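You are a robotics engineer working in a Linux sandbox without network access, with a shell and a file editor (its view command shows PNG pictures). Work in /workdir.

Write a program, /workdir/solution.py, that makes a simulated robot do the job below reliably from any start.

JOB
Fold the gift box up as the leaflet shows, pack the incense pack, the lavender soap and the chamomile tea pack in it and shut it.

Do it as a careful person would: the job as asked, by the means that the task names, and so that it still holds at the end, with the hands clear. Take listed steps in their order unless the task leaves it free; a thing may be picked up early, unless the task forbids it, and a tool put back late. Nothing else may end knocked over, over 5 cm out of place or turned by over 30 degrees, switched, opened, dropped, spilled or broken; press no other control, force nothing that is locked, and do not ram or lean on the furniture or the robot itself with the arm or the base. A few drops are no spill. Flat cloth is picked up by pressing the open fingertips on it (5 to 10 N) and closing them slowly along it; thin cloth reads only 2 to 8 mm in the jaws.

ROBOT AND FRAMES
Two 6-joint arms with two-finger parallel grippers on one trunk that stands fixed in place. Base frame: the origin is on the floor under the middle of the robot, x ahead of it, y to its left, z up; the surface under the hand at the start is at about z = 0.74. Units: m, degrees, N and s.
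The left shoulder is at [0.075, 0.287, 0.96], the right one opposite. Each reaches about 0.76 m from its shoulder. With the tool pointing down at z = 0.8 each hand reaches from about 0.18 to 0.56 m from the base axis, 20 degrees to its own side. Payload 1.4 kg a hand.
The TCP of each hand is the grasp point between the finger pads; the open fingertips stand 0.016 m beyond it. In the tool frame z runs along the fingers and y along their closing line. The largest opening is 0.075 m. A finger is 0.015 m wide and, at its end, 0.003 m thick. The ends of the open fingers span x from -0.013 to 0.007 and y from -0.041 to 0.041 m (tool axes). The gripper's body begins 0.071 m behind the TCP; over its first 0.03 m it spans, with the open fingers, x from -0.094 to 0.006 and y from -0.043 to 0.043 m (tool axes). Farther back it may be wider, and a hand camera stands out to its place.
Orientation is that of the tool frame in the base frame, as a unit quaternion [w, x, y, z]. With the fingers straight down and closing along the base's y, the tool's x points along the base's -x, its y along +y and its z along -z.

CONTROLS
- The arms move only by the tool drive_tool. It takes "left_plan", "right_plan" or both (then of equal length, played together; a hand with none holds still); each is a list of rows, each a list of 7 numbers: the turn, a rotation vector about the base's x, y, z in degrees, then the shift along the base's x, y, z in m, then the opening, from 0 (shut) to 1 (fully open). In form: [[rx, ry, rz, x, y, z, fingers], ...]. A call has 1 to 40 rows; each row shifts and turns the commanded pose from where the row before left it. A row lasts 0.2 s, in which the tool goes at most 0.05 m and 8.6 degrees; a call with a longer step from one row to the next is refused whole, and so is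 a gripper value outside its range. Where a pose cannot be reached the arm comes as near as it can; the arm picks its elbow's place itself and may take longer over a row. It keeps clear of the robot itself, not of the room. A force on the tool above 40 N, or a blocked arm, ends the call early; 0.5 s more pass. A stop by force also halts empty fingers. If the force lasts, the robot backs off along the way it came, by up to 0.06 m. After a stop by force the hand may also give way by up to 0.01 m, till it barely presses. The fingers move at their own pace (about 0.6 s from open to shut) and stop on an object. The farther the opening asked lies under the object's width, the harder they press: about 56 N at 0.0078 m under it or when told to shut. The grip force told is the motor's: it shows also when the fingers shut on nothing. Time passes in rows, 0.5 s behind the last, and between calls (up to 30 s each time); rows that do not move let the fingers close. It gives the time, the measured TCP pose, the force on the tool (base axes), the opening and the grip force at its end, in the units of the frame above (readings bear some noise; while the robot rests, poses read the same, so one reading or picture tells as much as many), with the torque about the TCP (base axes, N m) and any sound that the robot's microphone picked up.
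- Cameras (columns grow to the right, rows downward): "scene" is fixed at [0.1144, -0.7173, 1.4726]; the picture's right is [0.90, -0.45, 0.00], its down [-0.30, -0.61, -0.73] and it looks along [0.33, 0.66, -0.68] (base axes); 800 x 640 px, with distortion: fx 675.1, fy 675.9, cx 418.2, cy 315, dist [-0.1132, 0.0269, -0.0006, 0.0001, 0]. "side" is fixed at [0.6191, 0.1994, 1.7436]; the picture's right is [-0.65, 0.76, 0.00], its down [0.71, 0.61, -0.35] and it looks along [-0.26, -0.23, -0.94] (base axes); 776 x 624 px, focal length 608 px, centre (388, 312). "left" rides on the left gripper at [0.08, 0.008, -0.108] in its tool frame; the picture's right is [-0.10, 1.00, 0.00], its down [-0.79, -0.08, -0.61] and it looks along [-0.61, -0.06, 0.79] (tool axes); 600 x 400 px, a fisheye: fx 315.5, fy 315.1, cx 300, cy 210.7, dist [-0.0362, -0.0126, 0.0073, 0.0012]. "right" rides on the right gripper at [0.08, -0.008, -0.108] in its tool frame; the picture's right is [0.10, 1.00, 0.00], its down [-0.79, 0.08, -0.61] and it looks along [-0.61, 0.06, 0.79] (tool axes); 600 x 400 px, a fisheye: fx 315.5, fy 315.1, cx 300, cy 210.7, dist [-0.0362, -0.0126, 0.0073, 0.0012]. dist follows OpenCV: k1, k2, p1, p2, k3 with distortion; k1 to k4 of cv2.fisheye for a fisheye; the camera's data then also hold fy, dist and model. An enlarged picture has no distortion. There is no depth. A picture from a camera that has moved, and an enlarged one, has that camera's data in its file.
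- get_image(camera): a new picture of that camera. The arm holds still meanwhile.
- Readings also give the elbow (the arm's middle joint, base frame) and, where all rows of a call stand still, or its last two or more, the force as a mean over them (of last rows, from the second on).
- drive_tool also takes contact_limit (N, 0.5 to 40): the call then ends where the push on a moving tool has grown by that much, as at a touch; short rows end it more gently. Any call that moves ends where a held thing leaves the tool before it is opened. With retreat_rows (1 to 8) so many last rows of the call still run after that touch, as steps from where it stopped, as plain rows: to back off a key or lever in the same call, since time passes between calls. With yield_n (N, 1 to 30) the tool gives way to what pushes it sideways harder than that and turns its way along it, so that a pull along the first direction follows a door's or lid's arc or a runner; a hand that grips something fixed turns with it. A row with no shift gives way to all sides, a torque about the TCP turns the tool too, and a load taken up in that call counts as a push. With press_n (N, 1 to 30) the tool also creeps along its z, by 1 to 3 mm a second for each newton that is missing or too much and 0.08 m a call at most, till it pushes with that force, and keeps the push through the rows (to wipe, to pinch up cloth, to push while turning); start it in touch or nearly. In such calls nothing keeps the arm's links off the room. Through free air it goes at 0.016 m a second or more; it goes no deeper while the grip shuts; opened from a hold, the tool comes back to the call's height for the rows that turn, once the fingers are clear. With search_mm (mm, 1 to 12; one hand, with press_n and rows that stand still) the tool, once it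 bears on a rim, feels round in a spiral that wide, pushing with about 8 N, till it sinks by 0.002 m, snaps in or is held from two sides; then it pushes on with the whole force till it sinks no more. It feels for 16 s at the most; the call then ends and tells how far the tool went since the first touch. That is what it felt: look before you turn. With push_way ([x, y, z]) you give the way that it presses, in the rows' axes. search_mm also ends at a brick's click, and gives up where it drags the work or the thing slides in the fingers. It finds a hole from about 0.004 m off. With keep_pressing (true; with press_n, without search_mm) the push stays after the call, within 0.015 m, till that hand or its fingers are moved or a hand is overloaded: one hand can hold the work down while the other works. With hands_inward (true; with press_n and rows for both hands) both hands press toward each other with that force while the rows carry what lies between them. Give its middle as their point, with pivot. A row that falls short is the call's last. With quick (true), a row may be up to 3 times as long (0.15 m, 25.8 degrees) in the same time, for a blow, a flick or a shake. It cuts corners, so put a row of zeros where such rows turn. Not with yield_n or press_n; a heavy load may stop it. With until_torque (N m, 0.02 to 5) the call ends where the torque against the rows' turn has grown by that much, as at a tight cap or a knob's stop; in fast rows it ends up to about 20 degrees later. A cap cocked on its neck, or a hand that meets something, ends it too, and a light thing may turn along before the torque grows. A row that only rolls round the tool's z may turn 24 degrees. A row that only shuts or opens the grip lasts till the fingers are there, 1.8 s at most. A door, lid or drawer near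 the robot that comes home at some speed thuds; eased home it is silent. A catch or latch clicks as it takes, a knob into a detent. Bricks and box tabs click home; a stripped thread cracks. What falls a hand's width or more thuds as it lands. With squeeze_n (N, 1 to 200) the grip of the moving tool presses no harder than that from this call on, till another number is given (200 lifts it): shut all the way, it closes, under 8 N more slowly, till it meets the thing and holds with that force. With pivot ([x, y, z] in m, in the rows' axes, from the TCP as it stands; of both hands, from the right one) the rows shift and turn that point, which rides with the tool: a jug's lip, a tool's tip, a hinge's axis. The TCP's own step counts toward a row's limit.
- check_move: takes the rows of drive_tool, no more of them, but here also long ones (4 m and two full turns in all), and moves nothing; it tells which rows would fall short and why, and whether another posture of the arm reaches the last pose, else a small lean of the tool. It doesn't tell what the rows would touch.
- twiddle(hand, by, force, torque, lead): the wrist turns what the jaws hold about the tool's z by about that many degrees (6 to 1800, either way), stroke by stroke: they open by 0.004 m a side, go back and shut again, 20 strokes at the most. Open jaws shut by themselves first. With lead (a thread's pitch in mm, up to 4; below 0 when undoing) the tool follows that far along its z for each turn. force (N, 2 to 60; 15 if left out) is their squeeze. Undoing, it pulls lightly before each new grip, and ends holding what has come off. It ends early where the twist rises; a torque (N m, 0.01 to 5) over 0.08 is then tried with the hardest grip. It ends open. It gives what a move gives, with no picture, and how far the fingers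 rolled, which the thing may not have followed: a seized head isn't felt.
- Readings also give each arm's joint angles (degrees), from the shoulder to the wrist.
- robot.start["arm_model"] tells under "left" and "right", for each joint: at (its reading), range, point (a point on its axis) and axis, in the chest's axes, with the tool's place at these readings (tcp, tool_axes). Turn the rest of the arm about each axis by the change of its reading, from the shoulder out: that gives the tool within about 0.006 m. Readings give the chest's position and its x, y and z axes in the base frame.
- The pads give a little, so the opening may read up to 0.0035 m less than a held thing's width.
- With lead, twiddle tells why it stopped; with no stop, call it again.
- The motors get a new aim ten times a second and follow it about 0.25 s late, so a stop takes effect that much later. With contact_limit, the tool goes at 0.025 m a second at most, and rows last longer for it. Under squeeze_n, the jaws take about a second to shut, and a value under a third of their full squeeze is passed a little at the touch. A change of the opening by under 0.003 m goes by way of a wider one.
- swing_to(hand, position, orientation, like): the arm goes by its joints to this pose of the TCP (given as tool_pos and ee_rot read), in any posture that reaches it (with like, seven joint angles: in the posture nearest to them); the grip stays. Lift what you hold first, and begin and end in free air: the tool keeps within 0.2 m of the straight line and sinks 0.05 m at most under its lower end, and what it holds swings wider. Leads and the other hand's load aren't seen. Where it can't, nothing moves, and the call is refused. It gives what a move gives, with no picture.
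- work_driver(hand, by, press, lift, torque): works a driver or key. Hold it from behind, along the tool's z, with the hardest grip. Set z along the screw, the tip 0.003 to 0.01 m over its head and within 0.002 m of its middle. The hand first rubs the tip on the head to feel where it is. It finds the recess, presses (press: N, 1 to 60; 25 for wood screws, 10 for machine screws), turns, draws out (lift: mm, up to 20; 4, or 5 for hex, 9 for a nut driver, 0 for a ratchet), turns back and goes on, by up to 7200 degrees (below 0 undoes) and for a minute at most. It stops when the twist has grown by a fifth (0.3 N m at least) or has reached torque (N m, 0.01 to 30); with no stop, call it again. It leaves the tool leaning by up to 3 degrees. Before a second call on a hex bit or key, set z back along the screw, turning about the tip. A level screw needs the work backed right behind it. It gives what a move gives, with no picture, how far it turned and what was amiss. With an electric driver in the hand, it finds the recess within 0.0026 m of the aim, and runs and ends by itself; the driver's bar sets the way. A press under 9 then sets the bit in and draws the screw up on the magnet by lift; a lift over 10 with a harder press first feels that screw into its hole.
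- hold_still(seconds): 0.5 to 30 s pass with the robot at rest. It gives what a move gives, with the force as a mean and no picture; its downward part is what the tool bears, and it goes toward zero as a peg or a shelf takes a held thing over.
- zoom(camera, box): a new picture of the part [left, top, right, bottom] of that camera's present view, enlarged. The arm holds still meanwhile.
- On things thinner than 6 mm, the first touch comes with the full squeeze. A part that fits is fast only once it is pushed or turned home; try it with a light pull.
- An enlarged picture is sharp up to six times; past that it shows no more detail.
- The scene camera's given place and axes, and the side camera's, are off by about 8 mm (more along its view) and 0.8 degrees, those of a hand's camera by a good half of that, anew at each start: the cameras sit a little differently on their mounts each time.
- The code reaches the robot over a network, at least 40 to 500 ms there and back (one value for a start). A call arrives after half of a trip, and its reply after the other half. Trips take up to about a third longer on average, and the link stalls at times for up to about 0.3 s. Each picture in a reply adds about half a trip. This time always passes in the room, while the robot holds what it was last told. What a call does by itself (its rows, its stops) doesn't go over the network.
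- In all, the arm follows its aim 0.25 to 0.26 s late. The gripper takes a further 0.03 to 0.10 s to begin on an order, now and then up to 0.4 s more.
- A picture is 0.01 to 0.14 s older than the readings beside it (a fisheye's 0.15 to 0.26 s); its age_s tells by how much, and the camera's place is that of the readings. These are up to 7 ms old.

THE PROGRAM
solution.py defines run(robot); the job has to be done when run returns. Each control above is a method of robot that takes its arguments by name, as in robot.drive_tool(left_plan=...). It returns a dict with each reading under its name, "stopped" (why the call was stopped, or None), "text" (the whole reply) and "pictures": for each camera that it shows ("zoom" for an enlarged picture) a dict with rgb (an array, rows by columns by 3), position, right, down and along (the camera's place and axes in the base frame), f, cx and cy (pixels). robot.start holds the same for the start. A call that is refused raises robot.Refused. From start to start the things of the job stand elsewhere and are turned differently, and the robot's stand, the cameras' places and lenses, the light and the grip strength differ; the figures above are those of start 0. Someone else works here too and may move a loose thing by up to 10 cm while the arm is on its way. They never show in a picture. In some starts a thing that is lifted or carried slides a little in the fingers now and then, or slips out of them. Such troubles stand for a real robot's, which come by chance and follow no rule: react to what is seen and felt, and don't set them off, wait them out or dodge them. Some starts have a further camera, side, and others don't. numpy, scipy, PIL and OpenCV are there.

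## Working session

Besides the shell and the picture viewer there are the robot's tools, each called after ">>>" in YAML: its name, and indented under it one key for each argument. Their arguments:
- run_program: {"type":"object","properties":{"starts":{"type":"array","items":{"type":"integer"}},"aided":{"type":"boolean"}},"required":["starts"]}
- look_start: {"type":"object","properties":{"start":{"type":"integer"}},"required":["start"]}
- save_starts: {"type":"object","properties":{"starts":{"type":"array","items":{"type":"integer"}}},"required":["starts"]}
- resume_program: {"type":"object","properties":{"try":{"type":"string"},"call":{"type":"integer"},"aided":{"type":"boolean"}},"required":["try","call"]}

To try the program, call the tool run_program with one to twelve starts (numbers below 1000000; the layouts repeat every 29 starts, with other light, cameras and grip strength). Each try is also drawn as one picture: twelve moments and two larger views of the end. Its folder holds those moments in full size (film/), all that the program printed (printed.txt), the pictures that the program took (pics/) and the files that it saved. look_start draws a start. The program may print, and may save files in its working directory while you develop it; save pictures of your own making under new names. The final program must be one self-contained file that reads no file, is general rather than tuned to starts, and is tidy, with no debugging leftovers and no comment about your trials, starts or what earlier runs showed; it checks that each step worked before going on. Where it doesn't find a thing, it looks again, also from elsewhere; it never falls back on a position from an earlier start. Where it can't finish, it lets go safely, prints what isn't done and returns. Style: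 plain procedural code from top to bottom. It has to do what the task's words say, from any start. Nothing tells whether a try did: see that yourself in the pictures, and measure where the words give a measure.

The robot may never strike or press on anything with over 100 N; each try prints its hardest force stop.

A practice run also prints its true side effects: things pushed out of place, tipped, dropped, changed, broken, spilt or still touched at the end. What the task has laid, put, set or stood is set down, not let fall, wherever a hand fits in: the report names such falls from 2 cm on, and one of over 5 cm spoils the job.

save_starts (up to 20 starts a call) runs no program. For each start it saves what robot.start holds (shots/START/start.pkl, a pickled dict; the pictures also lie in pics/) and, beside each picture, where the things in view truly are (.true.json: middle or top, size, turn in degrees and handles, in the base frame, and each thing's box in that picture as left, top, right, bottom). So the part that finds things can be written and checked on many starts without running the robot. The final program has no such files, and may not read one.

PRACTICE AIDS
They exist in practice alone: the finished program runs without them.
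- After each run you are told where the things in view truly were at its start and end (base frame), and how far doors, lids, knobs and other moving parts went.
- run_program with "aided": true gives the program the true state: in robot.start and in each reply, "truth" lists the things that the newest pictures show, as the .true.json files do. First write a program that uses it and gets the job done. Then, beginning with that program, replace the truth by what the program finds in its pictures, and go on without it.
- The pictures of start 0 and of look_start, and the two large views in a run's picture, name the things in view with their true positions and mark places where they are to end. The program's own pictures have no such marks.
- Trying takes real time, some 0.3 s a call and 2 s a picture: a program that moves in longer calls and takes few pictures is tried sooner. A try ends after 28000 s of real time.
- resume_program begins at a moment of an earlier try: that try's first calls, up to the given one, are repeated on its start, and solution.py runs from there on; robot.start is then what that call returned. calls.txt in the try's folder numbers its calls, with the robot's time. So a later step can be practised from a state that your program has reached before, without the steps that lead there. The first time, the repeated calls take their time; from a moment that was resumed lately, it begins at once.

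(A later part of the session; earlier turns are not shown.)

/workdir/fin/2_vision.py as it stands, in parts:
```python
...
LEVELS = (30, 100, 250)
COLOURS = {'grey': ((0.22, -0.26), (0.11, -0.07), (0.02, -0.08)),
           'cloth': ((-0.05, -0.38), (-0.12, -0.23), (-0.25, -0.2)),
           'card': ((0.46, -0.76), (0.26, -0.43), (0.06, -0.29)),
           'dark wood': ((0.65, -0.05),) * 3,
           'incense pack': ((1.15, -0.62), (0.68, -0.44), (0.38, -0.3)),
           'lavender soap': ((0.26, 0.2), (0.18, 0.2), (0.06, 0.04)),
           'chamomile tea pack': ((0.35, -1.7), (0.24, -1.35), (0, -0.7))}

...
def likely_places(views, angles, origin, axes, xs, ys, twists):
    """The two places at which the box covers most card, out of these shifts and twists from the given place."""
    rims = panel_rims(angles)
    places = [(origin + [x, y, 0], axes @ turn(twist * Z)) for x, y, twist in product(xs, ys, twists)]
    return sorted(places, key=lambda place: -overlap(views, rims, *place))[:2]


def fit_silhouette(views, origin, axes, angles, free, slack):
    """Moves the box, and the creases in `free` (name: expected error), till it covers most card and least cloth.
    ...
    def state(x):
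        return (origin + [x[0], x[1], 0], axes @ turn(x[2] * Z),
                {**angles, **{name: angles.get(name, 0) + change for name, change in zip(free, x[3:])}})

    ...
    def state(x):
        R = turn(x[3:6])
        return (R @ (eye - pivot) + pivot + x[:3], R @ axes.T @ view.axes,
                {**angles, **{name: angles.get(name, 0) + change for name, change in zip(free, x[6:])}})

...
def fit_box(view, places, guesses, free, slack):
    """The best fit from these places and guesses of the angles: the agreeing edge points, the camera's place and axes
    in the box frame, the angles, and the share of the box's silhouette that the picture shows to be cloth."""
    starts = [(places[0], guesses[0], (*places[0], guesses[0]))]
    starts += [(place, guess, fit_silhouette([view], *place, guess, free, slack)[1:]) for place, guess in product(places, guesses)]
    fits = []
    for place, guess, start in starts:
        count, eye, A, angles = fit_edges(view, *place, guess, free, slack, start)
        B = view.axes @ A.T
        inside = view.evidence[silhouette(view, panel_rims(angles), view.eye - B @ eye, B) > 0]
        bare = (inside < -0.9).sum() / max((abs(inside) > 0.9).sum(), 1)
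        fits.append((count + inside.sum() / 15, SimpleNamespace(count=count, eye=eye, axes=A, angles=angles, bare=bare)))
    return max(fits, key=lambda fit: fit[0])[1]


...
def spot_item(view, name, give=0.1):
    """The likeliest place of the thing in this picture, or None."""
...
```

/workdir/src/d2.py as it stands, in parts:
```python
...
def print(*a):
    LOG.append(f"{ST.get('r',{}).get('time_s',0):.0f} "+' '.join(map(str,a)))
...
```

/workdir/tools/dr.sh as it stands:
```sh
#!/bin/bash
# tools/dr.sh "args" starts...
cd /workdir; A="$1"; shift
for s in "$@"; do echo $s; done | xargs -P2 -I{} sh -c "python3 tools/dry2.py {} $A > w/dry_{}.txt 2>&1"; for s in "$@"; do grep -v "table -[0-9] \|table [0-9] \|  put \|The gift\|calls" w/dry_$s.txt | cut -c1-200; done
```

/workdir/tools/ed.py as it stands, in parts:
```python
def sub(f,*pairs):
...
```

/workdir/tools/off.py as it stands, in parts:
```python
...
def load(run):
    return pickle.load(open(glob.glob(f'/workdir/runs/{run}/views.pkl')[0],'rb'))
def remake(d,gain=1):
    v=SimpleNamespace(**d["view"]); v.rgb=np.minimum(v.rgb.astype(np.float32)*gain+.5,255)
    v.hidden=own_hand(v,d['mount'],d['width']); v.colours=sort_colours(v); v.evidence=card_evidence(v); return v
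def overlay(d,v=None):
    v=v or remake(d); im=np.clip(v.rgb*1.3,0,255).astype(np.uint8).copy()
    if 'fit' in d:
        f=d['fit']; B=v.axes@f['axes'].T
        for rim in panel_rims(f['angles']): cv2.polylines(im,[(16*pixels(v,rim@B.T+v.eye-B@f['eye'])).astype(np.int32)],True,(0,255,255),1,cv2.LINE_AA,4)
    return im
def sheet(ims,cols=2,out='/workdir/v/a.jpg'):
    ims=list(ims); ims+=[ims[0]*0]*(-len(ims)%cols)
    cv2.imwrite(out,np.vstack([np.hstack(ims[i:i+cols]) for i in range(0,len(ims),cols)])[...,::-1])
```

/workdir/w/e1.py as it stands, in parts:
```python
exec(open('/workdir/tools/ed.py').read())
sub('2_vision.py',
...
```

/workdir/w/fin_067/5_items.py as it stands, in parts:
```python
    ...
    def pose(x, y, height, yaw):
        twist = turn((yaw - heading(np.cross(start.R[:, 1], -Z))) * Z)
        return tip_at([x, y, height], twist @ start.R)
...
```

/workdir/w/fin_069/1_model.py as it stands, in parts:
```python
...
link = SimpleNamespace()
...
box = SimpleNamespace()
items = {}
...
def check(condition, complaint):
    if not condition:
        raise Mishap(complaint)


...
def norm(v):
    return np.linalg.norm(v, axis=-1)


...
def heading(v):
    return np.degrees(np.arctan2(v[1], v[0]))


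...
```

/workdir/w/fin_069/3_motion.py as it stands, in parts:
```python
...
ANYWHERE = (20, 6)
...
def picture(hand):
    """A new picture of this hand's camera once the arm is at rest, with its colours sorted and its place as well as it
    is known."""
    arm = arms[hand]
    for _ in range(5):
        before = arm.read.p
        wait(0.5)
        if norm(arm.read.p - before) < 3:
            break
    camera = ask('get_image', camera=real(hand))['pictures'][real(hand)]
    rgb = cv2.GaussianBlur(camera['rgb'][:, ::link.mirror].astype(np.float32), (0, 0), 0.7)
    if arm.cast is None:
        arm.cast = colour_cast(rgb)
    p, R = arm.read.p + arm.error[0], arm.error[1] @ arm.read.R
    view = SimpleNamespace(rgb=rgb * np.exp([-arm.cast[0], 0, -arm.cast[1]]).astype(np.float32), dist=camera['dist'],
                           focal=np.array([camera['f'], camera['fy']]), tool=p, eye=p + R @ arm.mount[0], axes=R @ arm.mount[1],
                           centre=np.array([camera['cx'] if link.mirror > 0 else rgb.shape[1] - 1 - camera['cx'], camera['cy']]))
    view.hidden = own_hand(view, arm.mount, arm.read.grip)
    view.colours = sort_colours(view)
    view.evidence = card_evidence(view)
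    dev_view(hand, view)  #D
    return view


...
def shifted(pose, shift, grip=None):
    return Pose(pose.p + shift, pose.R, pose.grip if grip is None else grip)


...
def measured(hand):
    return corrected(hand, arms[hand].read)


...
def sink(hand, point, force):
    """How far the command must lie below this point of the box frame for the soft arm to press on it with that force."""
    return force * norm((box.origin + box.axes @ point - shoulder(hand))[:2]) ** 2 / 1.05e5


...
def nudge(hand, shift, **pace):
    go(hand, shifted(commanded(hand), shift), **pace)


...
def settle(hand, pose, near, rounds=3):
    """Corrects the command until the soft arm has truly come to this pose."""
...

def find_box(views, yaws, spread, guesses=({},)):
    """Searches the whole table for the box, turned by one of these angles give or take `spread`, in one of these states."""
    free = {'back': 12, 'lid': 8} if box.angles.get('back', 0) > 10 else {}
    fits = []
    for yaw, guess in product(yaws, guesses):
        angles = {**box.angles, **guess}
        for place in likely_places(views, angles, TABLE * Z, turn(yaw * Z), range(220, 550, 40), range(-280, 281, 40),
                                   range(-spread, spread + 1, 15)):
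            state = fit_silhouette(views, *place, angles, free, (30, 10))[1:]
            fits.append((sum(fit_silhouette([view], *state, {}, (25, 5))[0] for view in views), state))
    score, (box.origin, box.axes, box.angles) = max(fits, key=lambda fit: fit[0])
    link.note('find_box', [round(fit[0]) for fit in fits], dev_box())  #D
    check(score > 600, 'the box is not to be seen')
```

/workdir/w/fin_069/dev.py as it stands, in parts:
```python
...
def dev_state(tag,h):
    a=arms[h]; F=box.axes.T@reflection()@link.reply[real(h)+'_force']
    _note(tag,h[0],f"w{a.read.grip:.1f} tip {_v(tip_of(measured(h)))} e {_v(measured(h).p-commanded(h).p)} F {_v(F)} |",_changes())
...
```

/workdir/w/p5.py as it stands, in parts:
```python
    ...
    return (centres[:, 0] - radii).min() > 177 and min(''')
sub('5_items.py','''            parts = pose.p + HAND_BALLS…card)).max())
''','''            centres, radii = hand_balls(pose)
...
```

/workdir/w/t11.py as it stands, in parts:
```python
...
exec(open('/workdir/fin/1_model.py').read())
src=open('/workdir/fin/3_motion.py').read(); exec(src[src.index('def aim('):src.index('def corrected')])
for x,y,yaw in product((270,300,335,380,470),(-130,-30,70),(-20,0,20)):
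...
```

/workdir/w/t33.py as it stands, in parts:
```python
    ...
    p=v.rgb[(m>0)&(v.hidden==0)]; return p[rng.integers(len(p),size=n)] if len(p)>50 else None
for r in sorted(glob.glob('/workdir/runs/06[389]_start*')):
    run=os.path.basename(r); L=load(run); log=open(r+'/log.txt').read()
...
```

View /workdir/v/a.jpg

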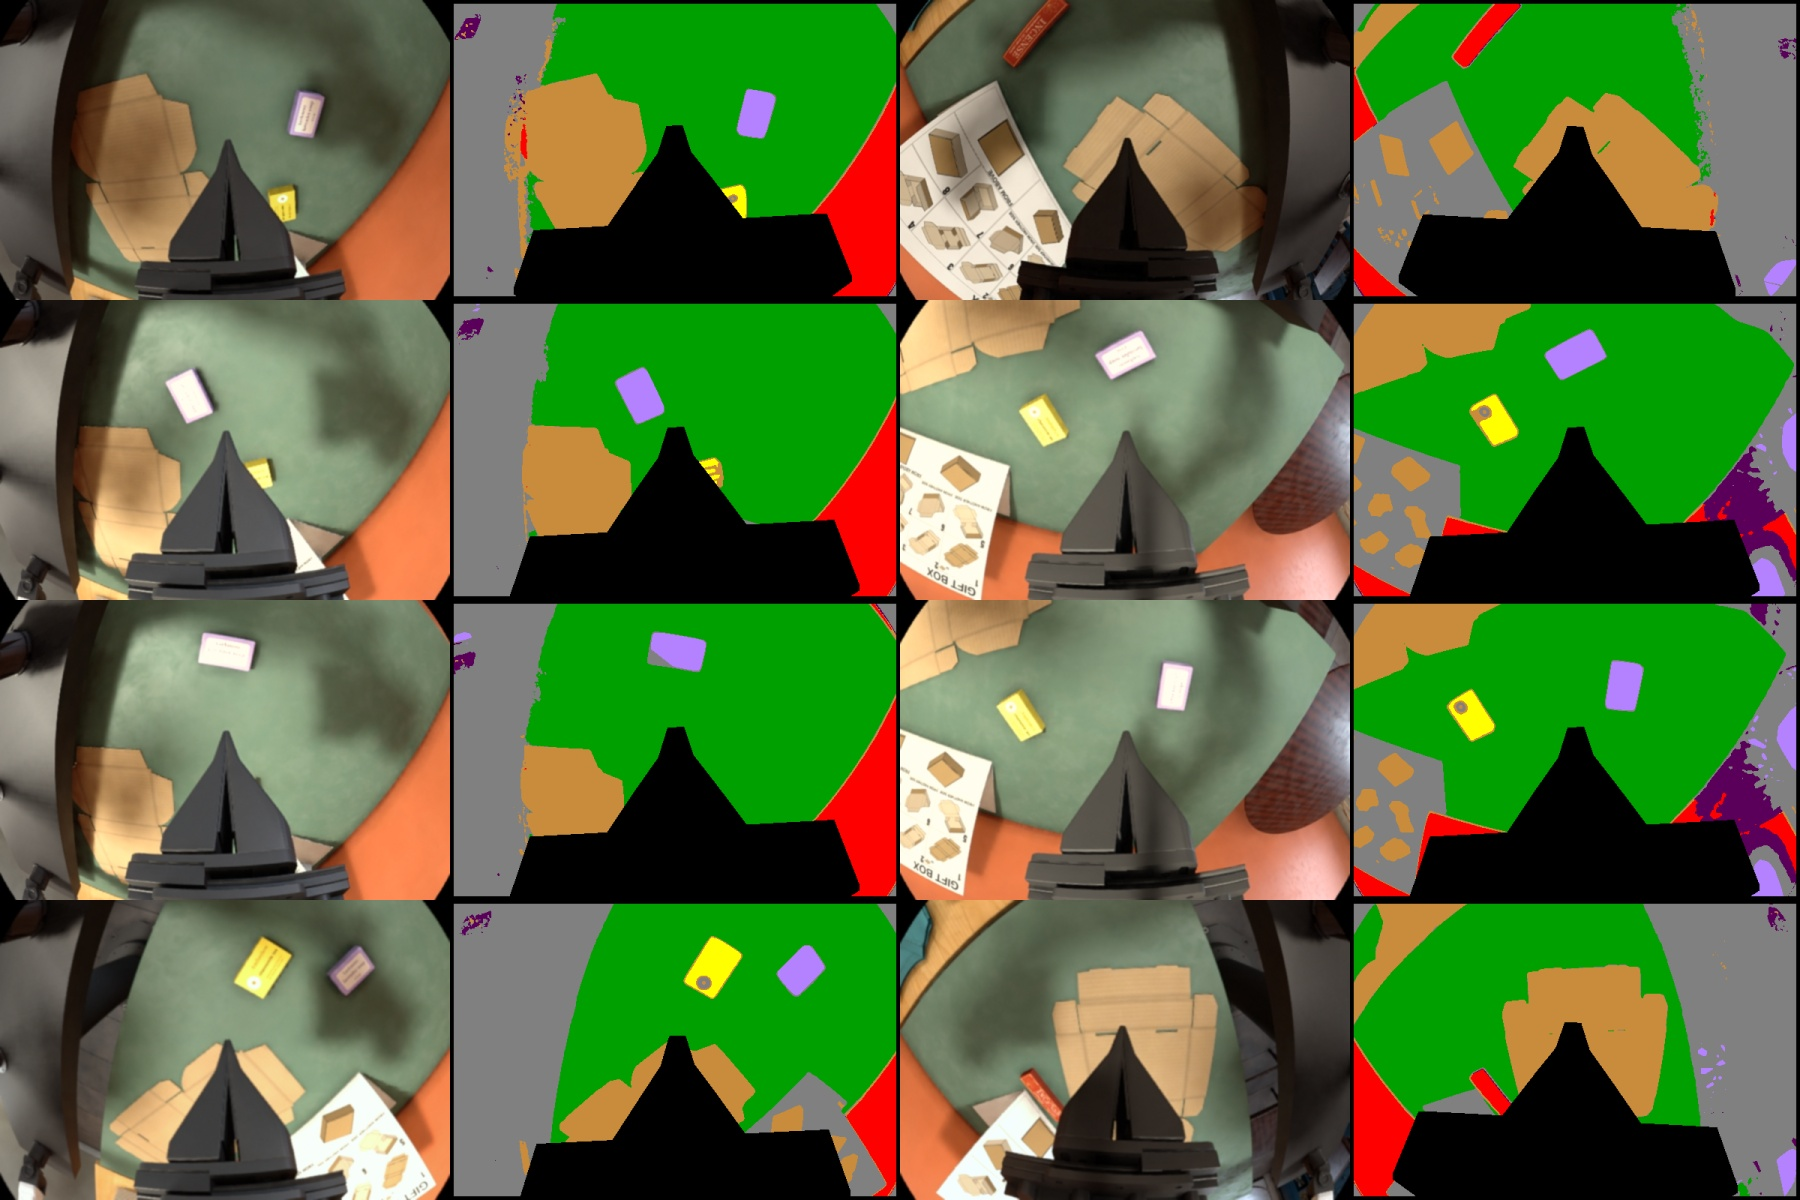

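```bash
cd /workdir && sed -i "s/(0.06, -0.29))/(0.06, -0.26))/; s/(0, -0.7))/(0, -0.62))/" fin/2_vision.py && cat > w/t35.py <<'E'
exec(open('/workdir/tools/off.py').read())
cv2.setNumThreads(1)
rows,cases=pickle.load(open('/workdir/w/cols2.pkl','rb')); gain=float(sys.argv[1]); res=[]; cur=None
for run,k,tag,n,q,at,err in cases:
    if run!=cur: L=load(run); cur=run; cache={}
    true=at-err
    for j in ([k] if tag=='near' else range(k-3,k+1)):
        if j not in cache: cache={a:b for a,b in cache.items() if a>j-5}; cache[j]=remake(L[j],gain)
        f=spot_item(cache[j],n,1.5 if tag=='near' else .1)
        res.append((run,k,j,tag,n,f.quality if f else 0,np.r_[f.centre-true[:3],(f.yaw-true[3]+90)%180-90] if f else None,at))
pickle.dump(res,open(sys.argv[2],'wb'))
E
python3 -c "
import pickle;print(len(pickle.load(open('/workdir/w/cols2.pkl','rb'))[1]))"
export OMP_NUM_THREADS=1 OPENBLAS_NUM_THREADS=1
(time FIN=/workdir/w/fin_069 python3 w/t35.py 1 w/r_old1.pkl) 2>&1 | grep real & (python3 w/t35.py 1 w/r_new1.pkl); wait
```

```text
555
real	5m37.457s
```

```bash
cd /workdir && cat > w/t36.py <<'E'
import pickle,sys,numpy as np
from collections import defaultdict
np.set_printoptions(precision=2,suppress=True,linewidth=200)
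for fn in sys.argv[1:]:
    res=pickle.load(open(fn,'rb')); print('=====',fn)
    for n in sorted({r[4] for r in res}):
        near=[r for r in res if r[3]=='near' and r[4]==n]
        good=[r for r in near if r[6] is not None and np.linalg.norm(r[6][:2])<20]
        print(n[:7],'near',len(near),'q pct',np.percentile([r[5] for r in good],[0,5,50]),'err pct',np.percentile([np.linalg.norm(r[6][:2]) for r in good],[50,95,100]),'yaw',np.percentile([abs(r[6][3]) for r in good],[50,95,100]),'bad',[(r[0],r[1],round(float(r[5]),2),None if r[6] is None else r[6].round().tolist()) for r in near if not any(r is g for g in good)][:6])
        S=defaultdict(list)
        for r in res:
            if r[3]=='survey' and r[4]==n: S[r[:2]].append(r)
        T=[max([r[5] for r in v if r[6] is not None and np.linalg.norm(r[6][:2])<35],default=0) for v in S.values()]
        F=[(round(float(r[5]),2),r[0],r[2]) for v in S.values() for r in v if r[6] is not None and np.linalg.norm(r[6][:2])>=35]
        print('   survey best true',np.sort(T)[:8],'false',sorted(F)[::-1][:5],len(F))
E
python3 w/t36.py w/r_old1.pkl w/r_new1.pkl
export OMP_NUM_THREADS=1 OPENBLAS_NUM_THREADS=1
python3 w/t35.py 1.35 w/r_new13.pkl & python3 w/t35.py .65 w/r_new06.pkl; wait; python3 w/t36.py w/r_new13.pkl w/r_new06.pkl
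```

```text
===== w/r_old1.pkl
chamomi near 139 q pct [0.25 0.39 0.78] err pct [ 5.51 12.43 16.95] yaw [0.74 2.09 2.93] bad [('068_start17', 93, 0.6, [-9.0, -30.0, -1.0, -2.0])]
   survey best true [0.44 0.59 0.68 0.69 0.69 0.7  0.7  0.71] false [(0.1, '063_start9', 89)] 1
incense near 136 q pct [0.3  0.35 0.54] err pct [ 4.98 13.03 17.1 ] yaw [0.64 1.67 2.67] bad []
   survey best true [0.21 0.22 0.33 0.42 0.43 0.44 0.44 0.47] false [(0.38, '063_start2', 118), (0.32, '069_start37', 16), (0.21, '063_start14', 93), (0.15, '069_start30', 31), (0.15, '068_start19', 14)] 15
lavende near 158 q pct [0.52 0.6  0.84] err pct [ 4.61 13.71 18.3 ] yaw [0.8  2.35 4.89] bad [('068_start17', 87, 0.51, [-1.0, -30.0, -3.0, -2.0])]
   survey best true [0.   0.41 0.44 0.53 0.54 0.55 0.62 0.67] false [(0.62, '063_start14', 70), (0.61, '063_start14', 17), (0.6, '068_start14', 17), (0.49, '063_start2', 119), (0.48, '063_start14', 94)] 8
===== w/r_new1.pkl
chamomi near 139 q pct [0.25 0.38 0.8 ] err pct [ 5.15 12.6  16.17] yaw [0.64 1.95 3.17] bad [('068_start17', 93, 0.54, [-9.0, -30.0, -1.0, -3.0])]
   survey best true [0.38 0.65 0.68 0.72 0.73 0.73 0.74 0.76] false [(0.09, '063_start9', 89)] 1
incense near 136 q pct [0.43 0.55 0.74] err pct [ 5.24 12.83 16.56] yaw [0.6  1.6  1.92] bad []
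   survey best true [0.38 0.42 0.43 0.46 0.59 0.62 0.63 0.64] false [(0.39, '063_start2', 118), (0.36, '069_start37', 16), (0.19, '069_start34', 16), (0.19, '069_start30', 31), (0.14, '068_start15', 20)] 8
lavende near 158 q pct [0.48 0.57 0.84] err pct [ 4.64 12.91 18.54] yaw [0.89 2.2  5.13] bad [('068_start17', 87, 0.45, [-2.0, -24.0, -3.0, -1.0])]
   survey best true [0.   0.36 0.37 0.46 0.57 0.69 0.71 0.73] false [(0.63, '063_start14', 17), (0.62, '068_start14', 17), (0.62, '063_start14', 70), (0.5, '063_start14', 94), (0.45, '063_start2', 119)] 8
===== w/r_new13.pkl
chamomi near 139 q pct [0.24 0.33 0.81] err pct [ 5.19 11.98 16.2 ] yaw [0.72 1.85 3.11] bad [('068_start17', 93, 0.54, [-9.0, -30.0, -1.0, -2.0])]
   survey best true [0.4  0.67 0.77 0.78 0.79 0.79 0.79 0.8 ] false [(0.13, '069_start33', 15), (0.1, '063_start9', 89), (0.09, '063_start2', 108)] 3
incense near 136 q pct [0.5  0.62 0.78] err pct [ 4.99 12.82 16.95] yaw [0.64 1.71 2.55] bad []
   survey best true [0.41 0.44 0.45 0.46 0.61 0.68 0.68 0.7 ] false [(0.34, '063_start2', 118), (0.21, '069_start30', 31), (0.19, '068_start15', 23), (0.16, '068_start19', 14), (0.13, '069_start37', 17)] 11
lavende near 158 q pct [0.53 0.59 0.85] err pct [ 4.54 13.29 18.06] yaw [0.83 2.29 5.36] bad [('068_start17', 87, 0.48, [-2.0, -23.0, -1.0, -1.0])]
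   survey best true [0.   0.   0.   0.35 0.4  0.5  0.61 0.72] false [(0.65, '063_start14', 17), (0.64, '063_start14', 70), (0.62, '068_start14', 17), (0.52, '063_start14', 94), (0.46, '063_start2', 119)] 11
===== w/r_new06.pkl
chamomi near 139 q pct [0.12 0.27 0.75] err pct [ 5.55 12.62 17.3 ] yaw [0.75 2.3  3.3 ] bad [('068_start17', 93, 0.57, [-9.0, -31.0, -1.0, -3.0])]
   survey best true [0.31 0.55 0.57 0.59 0.59 0.63 0.63 0.64] false [] 0
incense near 136 q pct [0.12 0.26 0.42] err pct [ 5.37 14.41 18.09] yaw [0.61 1.71 2.42] bad [('063_start9', 74, 0.0, None)]
   survey best true [0.1  0.12 0.3  0.3  0.31 0.32 0.34 0.34] false [(0.28, '069_start37', 16), (0.28, '063_start2', 118), (0.21, '063_start14', 92), (0.19, '063_start14', 93), (0.17, '069_start34', 16)] 6
lavende near 158 q pct [0.2  0.41 0.83] err pct [ 4.69 13.04 17.8 ] yaw [0.86 1.93 4.55] bad [('068_start17', 87, 0.39, [-2.0, -25.0, -3.0, -2.0]), ('069_start37', 76, 0.58, [-7.0, -20.0, -6.0, -3.0])]
   survey best true [0.   0.   0.19 0.21 0.56 0.65 0.68 0.68] false [(0.56, '063_start14', 17), (0.55, '063_start14', 70), (0.53, '068_start14', 17), (0.45, '063_start14', 94), (0.27, '069_start34', 17)] 9
```

```bash
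cd /workdir && cat > w/t37.py <<'E'
import pickle,sys,numpy as np
from collections import defaultdict
for fn in sys.argv[1:]:
    res=pickle.load(open(fn,'rb')); print('=====',fn); S=defaultdict(list)
    for r in res:
        if r[3]=='survey': S[r[0],r[1],r[4]].append(r)
    for k,v in S.items():
        b=max(v,key=lambda r:r[5]); F=[r for r in v if r[6] is not None and np.linalg.norm(r[6][:2])>=35]
        if b[5]<.45 or b[6] is None or np.linalg.norm(b[6][:2])>25 or any(r[5]>.5*b[5] for r in F): print(k,v[0][7],[(round(float(r[5]),2),None if r[6] is None else r[6][:2].round().astype(int).tolist()) for r in v])
E
python3 w/t37.py w/r_new1.pkl w/r_new13.pkl
```

```text
===== w/r_new1.pkl
('063_start14', 17, 'lavender soap') [616. 211. 750. 156.] [(0.84, [-7, 5]), (0.0, None), (0.45, [1, 2]), (0.63, [-26, -28])]
('063_start14', 70, 'lavender soap') [606. 165. 750. 152.] [(0.47, [-9, 9]), (0.0, None), (0.83, [-6, 7]), (0.62, [-32, -38])]
('063_start14', 94, 'incense pack') [297. -36. 750.  18.] [(0.0, None), (0.37, [-3, -30]), (0.37, [-21, 20]), (0.64, [-14, -27])]
('063_start14', 94, 'lavender soap') [602. 169. 750. 153.] [(0.12, [-10, 12]), (0.0, None), (0.82, [-8, 10]), (0.5, [-36, -47])]
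('063_start2', 96, 'incense pack') [368.  25. 750.  10.] [(0.11, [1, -25]), (0.0, None), (0.46, [10, -23]), (0.36, [-6, 14])]
('063_start2', 96, 'lavender soap') [395.  42. 750.  99.] [(0.0, None), (0.0, None), (0.36, [17, -29]), (0.42, [-9, 41])]
('063_start2', 119, 'incense pack') [377. -46. 750.   5.] [(0.0, None), (0.0, None), (0.39, [12, -38]), (0.43, [-7, 15])]
('063_start2', 119, 'lavender soap') [396. -21. 750.  93.] [(0.0, None), (0.0, None), (0.14, [23, -45]), (0.45, [-7, 39])]
('063_start9', 91, 'incense pack') [373.  36. 750.  -1.] [(0.0, None), (0.0, None), (0.29, [-3, 10]), (0.38, [0, 8])]
('063_start9', 91, 'lavender soap') [411. -37. 750.  89.] [(0.0, None), (0.0, None), (0.32, [-9, 16]), (0.37, [2, 12])]
('063_start9', 91, 'chamomile tea pack') [336. -32. 750.  93.] [(0.0, None), (0.09, [10, 35]), (0.38, [-6, 15]), (0.25, [-1, 20])]
('068_start14', 17, 'lavender soap') [616. 209. 750. -23.] [(0.82, [-7, 3]), (0.0, None), (0.52, [-1, 1]), (0.62, [-30, -29])]
('069_start33', 17, 'incense pack') [ 600. -147.  750.   90.] [(0.0, None), (0.17, [-8, -4]), (0.35, [-12, 14]), (0.42, [-11, -5])]
('069_start37', 17, 'incense pack') [ 665. -304.  750.   69.] [(0.0, None), (0.67, [-10, 1]), (0.36, [-29, 23]), (0.0, None)]
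===== w/r_new13.pkl
('063_start14', 17, 'lavender soap') [616. 211. 750. 156.] [(0.83, [-6, 5]), (0.1, [63, -323]), (0.45, [1, 2]), (0.65, [-26, -31])]
('063_start14', 70, 'lavender soap') [606. 165. 750. 152.] [(0.48, [-10, 9]), (0.0, None), (0.83, [-6, 7]), (0.64, [-31, -36])]
('063_start14', 94, 'incense pack') [297. -36. 750.  18.] [(0.08, [8, 18]), (0.38, [-3, -32]), (0.49, [-11, 20]), (0.68, [-13, -27])]
('063_start14', 94, 'lavender soap') [602. 169. 750. 153.] [(0.13, [-10, 12]), (0.0, None), (0.83, [-10, 10]), (0.52, [-34, -47])]
('063_start2', 96, 'lavender soap') [395.  42. 750.  99.] [(0.0, None), (0.0, None), (0.35, [17, -28]), (0.42, [-9, 42])]
('063_start2', 119, 'incense pack') [377. -46. 750.   5.] [(0.0, None), (0.0, None), (0.34, [17, -38]), (0.46, [-7, 17])]
('063_start2', 119, 'lavender soap') [396. -21. 750.  93.] [(0.0, None), (0.0, None), (0.14, [23, -47]), (0.46, [-7, 39])]
('063_start9', 91, 'incense pack') [373.  36. 750.  -1.] [(0.0, None), (0.0, None), (0.34, [-3, 10]), (0.44, [0, 9])]
('063_start9', 91, 'lavender soap') [411. -37. 750.  89.] [(0.0, None), (0.0, None), (0.34, [-9, 14]), (0.4, [2, 13])]
('063_start9', 91, 'chamomile tea pack') [336. -32. 750.  93.] [(0.0, None), (0.1, [8, 34]), (0.4, [-6, 15]), (0.29, [-2, 19])]
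('068_start14', 17, 'lavender soap') [616. 209. 750. -23.] [(0.84, [-6, 4]), (0.0, None), (0.52, [0, 1]), (0.62, [-28, -27])]
('068_start19', 17, 'lavender soap') [553. -22. 750.  95.] [(0.0, None), (0.0, None), (0.0, None), (0.0, None)]
('069_start33', 17, 'incense pack') [ 600. -147.  750.   90.] [(0.0, None), (0.15, [-9, -4]), (0.27, [-14, 19]), (0.41, [-8, -6])]
('069_start40', 17, 'lavender soap') [581.  16. 750.  44.] [(0.0, None), (0.0, None), (0.0, None), (0.0, None)]
```

```bash
cd /workdir && cat > w/e2.py <<'E'
exec(open('/workdir/tools/ed.py').read())
sub('2_vision.py',
"(0.11, -0.07), (0.02, -0.08))","(0.11, -0.07), (0.01, -0.05))",
"(0.18, 0.2), (0.06, 0.04))","(0.18, 0.2), (0.09, 0.07))",
"((1.15, -0.62),","((1.02, -0.58),",
'''    """The best fit from these places and guesses of the angles: the agreeing edge points, the camera's place and axes
    in the box frame, the angles, and the share of the box's silhouette that the picture shows to be cloth."""''',
'''    """The best fit from these places and guesses of the angles: its score, the agreeing edge points, the camera's place
    and axes in the box frame, the angles, and the share of the box's silhouette that the picture shows to be cloth."""''',
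"        fits.append((count + inside.sum() / 15,…[1]\n",
'''        fits.append(SimpleNamespace(score=count + inside.sum() / 15, count=count, eye=eye, axes=A, angles=angles, bare=bare))
    return max(fits, key=lambda fit: fit.score)
''')
sub('3_motion.py',
"    view = SimpleNamespace(rgb=rgb * np.exp([-arm.cast[0], 0, -arm.cast[1]]).astype(np.float32), dist=camera['dist'],",
"    view = SimpleNamespace(rgb=np.float32(np.minimum(rgb / np.exp(np.insert(arm.cast, 1, 0)), 255)), dist=camera['dist'],",
"            fits.append((sum(fit_silhouette([view], *state, {}, (25, 5))[0] for view in views), state))",
"            fits.append((sum(fit_box(view, [state[:2]], state[2:], {}, (25, 5)).score for view in views), state))",
"check(score > 600,","check(score > 80,")
E
python3 w/e2.py
cat > w/t38.py <<'E'
exec(open('/workdir/tools/off.py').read())
import re
cv2.setNumThreads(1)
src=open(FIN+'/3_motion.py').read(); exec(src[src.index('def find_box'):]); dev_box=lambda:''
link.note=lambda *a:print('  ',a[1],end=' ')
for r in sorted(glob.glob('/workdir/runs/06[389]_start*'))[int(sys.argv[1])::2]:
    run=os.path.basename(r); L=load(run); box.angles={}; t=time.time()
    print(run,end=''); find_box([remake(d,float(sys.argv[2])) for d in L[:4]],(0,180),60)
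    p=L[0]['pose']; print((box.origin-p[0])[:2].round(),round((heading(box.axes[:,0])-p[1]+180)%360-180),round(time.time()-t))
E
export OMP_NUM_THREADS=1 OPENBLAS_NUM_THREADS=1
python3 w/t38.py 0 1 > w/o0 & python3 w/t38.py 1 1 > w/o1; wait; cat w/o0 w/o1
```

```text
063_start1   [1026, 1025, 677, 673] [ 5. -4.] 5 12
063_start12   [1044, 1048, 644, 643] [ 8. -7.] -1 12
063_start2   [790, 786, 528, 529] [-27.  -3.] 0 11
063_start6   [920, 917, 620, 620] [-4. -0.] -1 16
068_start14   [902, 904, 617, 616] [14.  4.] 1 14
068_start16   [1030, 1028, 679, 676] [-8. -7.] 1 11
068_start18   [964, 964, 654, 650] [-21.  -1.] -1 11
068_start2   [784, 788, 537, 530] [-28.  -6.] -1 16
069_start29   [994, 993, 681, 690] [ -5. -10.] 0 18
069_start32   [1057, 1056, 719, 722] [ 4. -1.] 0 16
069_start34   [1025, 1024, 706, 708] [-5. -6.] 1 14
069_start37   [1064, 1061, 630, 629] [-6.  5.] -6 18
069_start39   [994, 992, 655, 652] [-12. -12.] -2 17
069_start41   [1059, 1062, 640, 645] [10. -7.] 0 17
063_start10   [1041, 1041, 684, 682] [-14.  -5.] 1 16
063_start14   [907, 908, 630, 628] [14.  2.] 1 12
063_start3   [1017, 1016, 700, 697] [ 6. -1.] 0 12
063_start9   [1065, 1066, 716, 718] [-16.  -9.] 0 16
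068_start15   [934, 936, 658, 660] [-15.  17.] 1 15
068_start17   [1098, 1100, 690, 692] [  2. -13.] -4 17
068_start19   [1042, 1043, 675, 686] [-11.  -7.] -1 15
068_start6   [917, 914, 621, 622] [-5. -0.] -2 19
069_start30   [1046, 1046, 685, 693] [ -1. -10.] 4 17
069_start33   [1058, 1057, 650, 649] [  4. -13.] -3 13
069_start36   [1032, 1032, 680, 678] [ -1. -13.] -1 12
069_start38   [1073, 1073, 714, 712] [-23. -13.] 1 14
069_start40   [989, 989, 663, 662] [ 7. -3.] 1 13
069_start42   [594, 597, 989, 990] [ 14. -13.] -1 12
```

```bash
cd /workdir && cat > w/t39.py <<'E'
exec(open('/workdir/tools/off.py').read())
cv2.setNumThreads(1); ANYWHERE=(20,6); n=0; t0=time.time(); par=int(sys.argv[1])
for i,r in enumerate(sorted(glob.glob('/workdir/runs/06[89]_start*'))[par::2]):
    run=os.path.basename(r); L=load(run)
    if run.endswith('29'): continue
    for k,d in list(enumerate(L))[i%2::2]:
        if 'fit' not in d: continue
        v=remake(d); places=[(d['origin'],d['axes'])]
        if d['slack']==ANYWHERE: places+=likely_places([v],d['angles'],*places[0],range(-100,101,25),range(-100,101,25),range(-24,25,12))
        f=fit_box(v,places,[d['angles']]+[{**d['angles'],**g} for g in d['guesses']],d['free'] or {},d['slack']); o=d['fit']; n+=1
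        da=max([abs(f.angles[a]-o['angles'][a]) for a in d['free'] or {}],default=0)
        if norm(f.eye-o['eye'])>4 or da>3 or f.count<.8*o['count'] or f.bare>o['bare']+.06: print(run,k,'n',o['count'],f.count,'bare %.2f %.2f'%(o['bare'],f.bare),(f.eye-o['eye']).round(),{a:(round(o['angles'][a]),round(f.angles[a]),round(d['true'].get(a,0))) for a in d['free'] or {}},flush=True)
print(n,time.time()-t0)
E
export OMP_NUM_THREADS=1 OPENBLAS_NUM_THREADS=1
python3 w/t39.py 0 > w/o0 & python3 w/t39.py 1 > w/o1; wait; cat w/o0 w/o1
```

```text
068_start14 46 n 124 118 bare 0.00 0.00 [ 0. -0. -0.] {'side+': (85, 86, 89), 'side-': (84, 84, 88), 'rear+': (-21, -16, -22)}
068_start16 37 n 71 79 bare 0.03 0.00 [12. -4.  0.] {'side+': (68, 68, 65)}
069_start34 30 n 29 36 bare 0.01 0.00 [13. -1. -1.] {'side+': (68, 67, 64)}
069_start37 41 n 27 26 bare 0.02 0.00 [11. -1. -2.] {'side+': (68, 68, 66)}
069_start37 61 n 64 67 bare 0.05 0.03 [-4. 13. -3.] {'back': (43, 43, 16), 'lid': (14, 13, 15), 'wing+': (0, 0, 1)}
069_start37 79 n 70 68 bare 0.03 0.04 [ 2. -6.  1.] {}
069_start39 58 n 89 95 bare 0.02 0.05 [  3. -31.   1.] {'back': (44, 50, 17), 'lid': (16, 17, 17), 'wing-': (0, 0, 1)}
254 261.1221480369568
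068_start15 42 n 25 32 bare 0.02 0.00 [16.  1. -2.] {'side+': (68, 68, 63)}
068_start19 34 n 65 77 bare 0.03 0.00 [16. -1. -0.] {'side+': (68, 68, 64)}
068_start19 76 n 218 220 bare 0.01 0.01 [ 0. -3.  3.] {'back': (19, 22, 23), 'lid': (17, 15, 15)}
068_start6 61 n 69 63 bare 0.01 0.01 [-3. -4. -1.] {'side+': (85, 85, 90), 'side-': (81, 83, 87), 'ear-': (-10, -10, -10)}
068_start6 71 n 91 93 bare 0.02 0.06 [ 1. 10. -1.] {'back': (36, 31, 15), 'lid': (13, 15, 13), 'wing+': (0, 0, 1)}
069_start38 37 n 35 72 bare 0.00 0.00 [16. -2. -2.] {'side-': (0, 0, 1), 'side+': (55, 54, 49)}
069_start38 49 n 84 91 bare 0.00 0.00 [ 1.  0. -1.] {'side+': (87, 88, 88), 'side-': (86, 86, 89), 'rear+': (-16, -10, -13)}
069_start40 50 n 84 82 bare 0.04 0.06 [ 1.  4. -1.] {'back': (43, 41, 15), 'lid': (15, 17, 15), 'wing-': (0, 0, 0)}
069_start42 85 n 195 186 bare 0.01 0.01 [ 2. -4. -0.] {}
258 262.6479506492615
```

```bash
cd /workdir && grep -n -B14 -A22 'come down' runs/069_start37/log.txt | cut -c1-170
```

```text
15-63 bias right [ 1.1 -0.2 -5.2] [np.float64(-1.7), np.float64(0.2)] -0.5
16-64 look#13 r n180 b0.01 d 0,0,0 t 0,0,0 est 450,-60,5 true 466,-63,0
17-82 item#17 survey incense q0.65 at 665,-304,750,69 inbox 200,-239,10 err -9,3,0,-1
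18-82 item#17 survey lavende q0.87 at 602,251,750,125 inbox 135,315,10 err 0,6,0,-2
19-82 item#17 survey chamomi q0.78 at 410,359,750,96 inbox -58,423,10 err 3,10,0,-1
20-82 == clear the incense pack out of the way 0
21-82 >> right(row 13: the arm can't take that pose from this posture; short by 0.008 m and 2.0 degrees)
22-88 >> right(row 5: the arm can't take that pose from this posture; short by 0.018 m and 0.0 degrees)
23-89 >> right(row 1: the arm can't take that pose from this posture; short by 0.01 m and 0.0 degrees)
24-91 item#18 near incense q0.44 at 677,-315,750,68 inbox 212,-250,10 err 3,-8,0,-2
25-94 item#19 near incense q0.53 at 679,-307,748,69 inbox 214,-242,8 err 5,0,-2,-1
26-100 lowered r w75.0 tip 214,-242,5 e 0,0,5 F -1,0,0 | 
27-104 jaws r w29.5 tip 215,-242,4 e 1,0,3 F -3,0,0 | 
28-112 lowered r w29.0 tip 161,-309,29 e 11,2,21 F -2,1,3 | 
29:112 !! it has come down on something
30-112 == clear the incense pack out of the way 1
31-113 jaws r w44.7 tip 157,-308,25 e 7,3,17 F -1,1,2 | 
32-134 find_box [5442, 5447] est 461,-57,-1 true 466,-63,0
33-134 item#23 survey incense q0.77 at 618,-368,750,-4 inbox 161,-309,10 err -8,3,0,1
34-134 item#23 survey lavende q0.83 at 600,255,750,125 inbox 135,313,10 err -2,10,0,-2
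35-134 item#23 survey chamomi q0.79 at 409,363,750,96 inbox -57,420,10 err 2,14,0,-1
36-143 look#24 r n164 b0.00 d -4,7,2 t 1,-1,0 est 461,-57,-1 true 466,-63,0
37-148 == clear the lavender soap out of the way 0
38-154 item#25 near lavende q0.77 at 600,252,750,-55 inbox 132,318,10 err -2,7,0,-2
39-157 item#26 near lavende q0.88 at 603,245,750,125 inbox 134,311,10 err 1,0,0,-2
40-162 lowered l w74.8 tip 137,311,13 e 6,3,8 F 3,1,1 | 
41-165 jaws l w47.9 tip 138,310,11 e 7,2,6 F -1,0,0 | 
42-174 lowered l w47.7 tip 120,407,16 e 7,3,13 F -2,0,4 | 
43-176 jaws l w57.9 tip 120,406,17 e 8,1,13 F -1,0,4 | 
44-178 item#27 near lavende q0.67 at 594,343,752,10 inbox 125,409,12 err 9,4,2,0
45-183 == clear the chamomile tea pack out of the way 0
46-190 item#28 near chamomi q0.71 at 414,360,751,97 inbox -56,424,11 err 7,11,1,0
47-193 item#29 near chamomi q0.78 at 412,358,749,97 inbox -58,422,9 err 5,9,-1,0
48-197 lowered l w72.8 tip -55,422,5 e 5,2,4 F -1,-1,0 | 
49-200 jaws l w49.2 tip -56,422,3 e 4,2,2 F 2,0,1 | 
50-209 lowered l w48.7 tip -68,465,6 e 3,3,8 F 0,-1,5 | 
51-210 jaws l w58.8 tip -67,467,4 e 4,4,6 F -1,-1,2 | 
```

```bash
cd /workdir && cat > w/t40.py <<'E'
exec(open('/workdir/tools/off.py').read())
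ims=[]
for a in sys.argv[1:]:
    if '_' in a: L=load(a); continue
    d=L[int(a)]; v=remake(d); f=fit_box(v,[(d['origin'],d['axes'])],[d['angles']]+[{**d['angles'],**g} for g in d['guesses']],d['free'] or {},d['slack'])
    prior=d['axes'].T@(v.eye-d['origin']); print(a,'old',(d['fit']['eye']-prior).round(),d['fit']['count'],'new',(f.eye-prior).round(),f.count,d['slack'])
    ims+=[overlay(d,v),overlay({**d,'fit':vars(f)},v)]
sheet([cv2.resize(i,(480,320),interpolation=cv2.INTER_AREA) for i in ims],4)
E
python3 w/t40.py 069_start38 37 068_start19 34 068_start15 42 069_start34 30 069_start39 58 069_start37 61
```

```text
37 old [2. 0. 1.] 35 new [18. -2. -1.] 72 (10, 4)
34 old [-1.  1.  3.] 65 new [15.  0.  3.] 77 (6, 3)
42 old [-0.  1. -0.] 25 new [16.  2. -3.] 32 (6, 3)
30 old [ 2.  1. -0.] 29 new [15.  0. -1.] 36 (6, 3)
58 old [6. 7. 0.] 89 new [ 10. -25.   1.] 95 (10, 3)
61 old [-11. -20.   2.] 64 new [-15.  -7.  -1.] 67 (10, 3)
```

View /workdir/v/a.jpg

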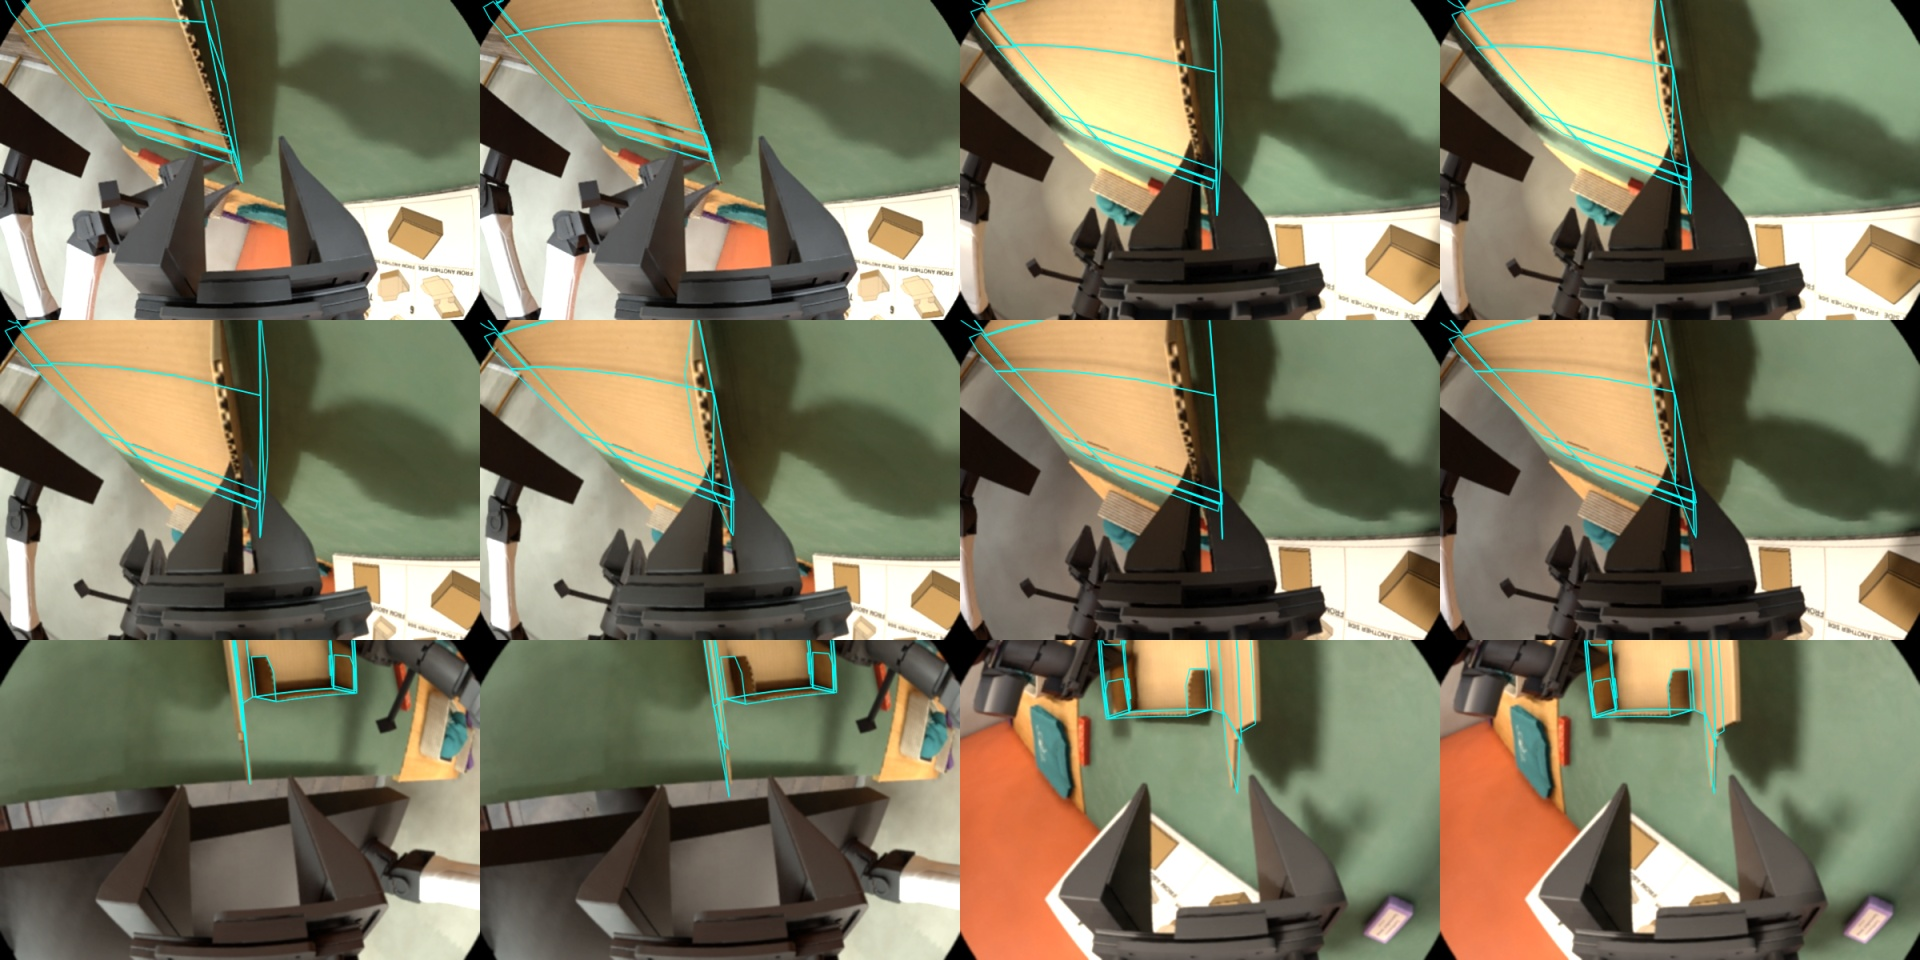

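```bash
cd /workdir && cat > w/e3.py <<'E'
exec(open('/workdir/tools/ed.py').read())
sub('5_items.py',
"    friction holds the arm back by a centimetre.…    return (measured(hand).p - pose.p)[2] < 9\n",
'''    friction holds the arm back by centimetres, so the command sinks on for as long as the hand follows it."""
    settle(hand, shifted(pose, height * Z), 1.5, rounds=2)
    nudge(hand, -height * Z, speed=9)
    short, step, gain = (measured(hand).p - pose.p)[2], 0, 0
    while short > 2.5 and gain >= 0.35 * step:
        step = min(short, sink(hand, pose.p, 4))
        nudge(hand, -step * Z, speed=5)
        gain = short - (measured(hand).p - pose.p)[2]
        short -= gain
        dev_state('  further', hand)  #D
    dev_state('lowered', hand)  #D
    return short < 9
''')
E
python3 w/e3.py && ./build.sh && tools/dr.sh "skip" 3 | tail -5
```

```text
start 3
  way ince right [ 486. -429.] tilt 15 (26, '46 47 47 47 47 48 48 48 85 85 85 74 80', 12, -180) 0.8
  75 /2 pack/carry_in/ask  box 14 ('item', 'rear-', 'right', 0)
  way lave left [603. 369.] tilt 25 (29, '47 47 47 47 47 47 47 81 113 117 118 116 99 84 79', 173, 90) 0.8
  way cham left [456. 369.] tilt 15 (28, '46 46 46 46 50 91 100 100 101 99 91 84 81 78', 162, 90) 0.8
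```

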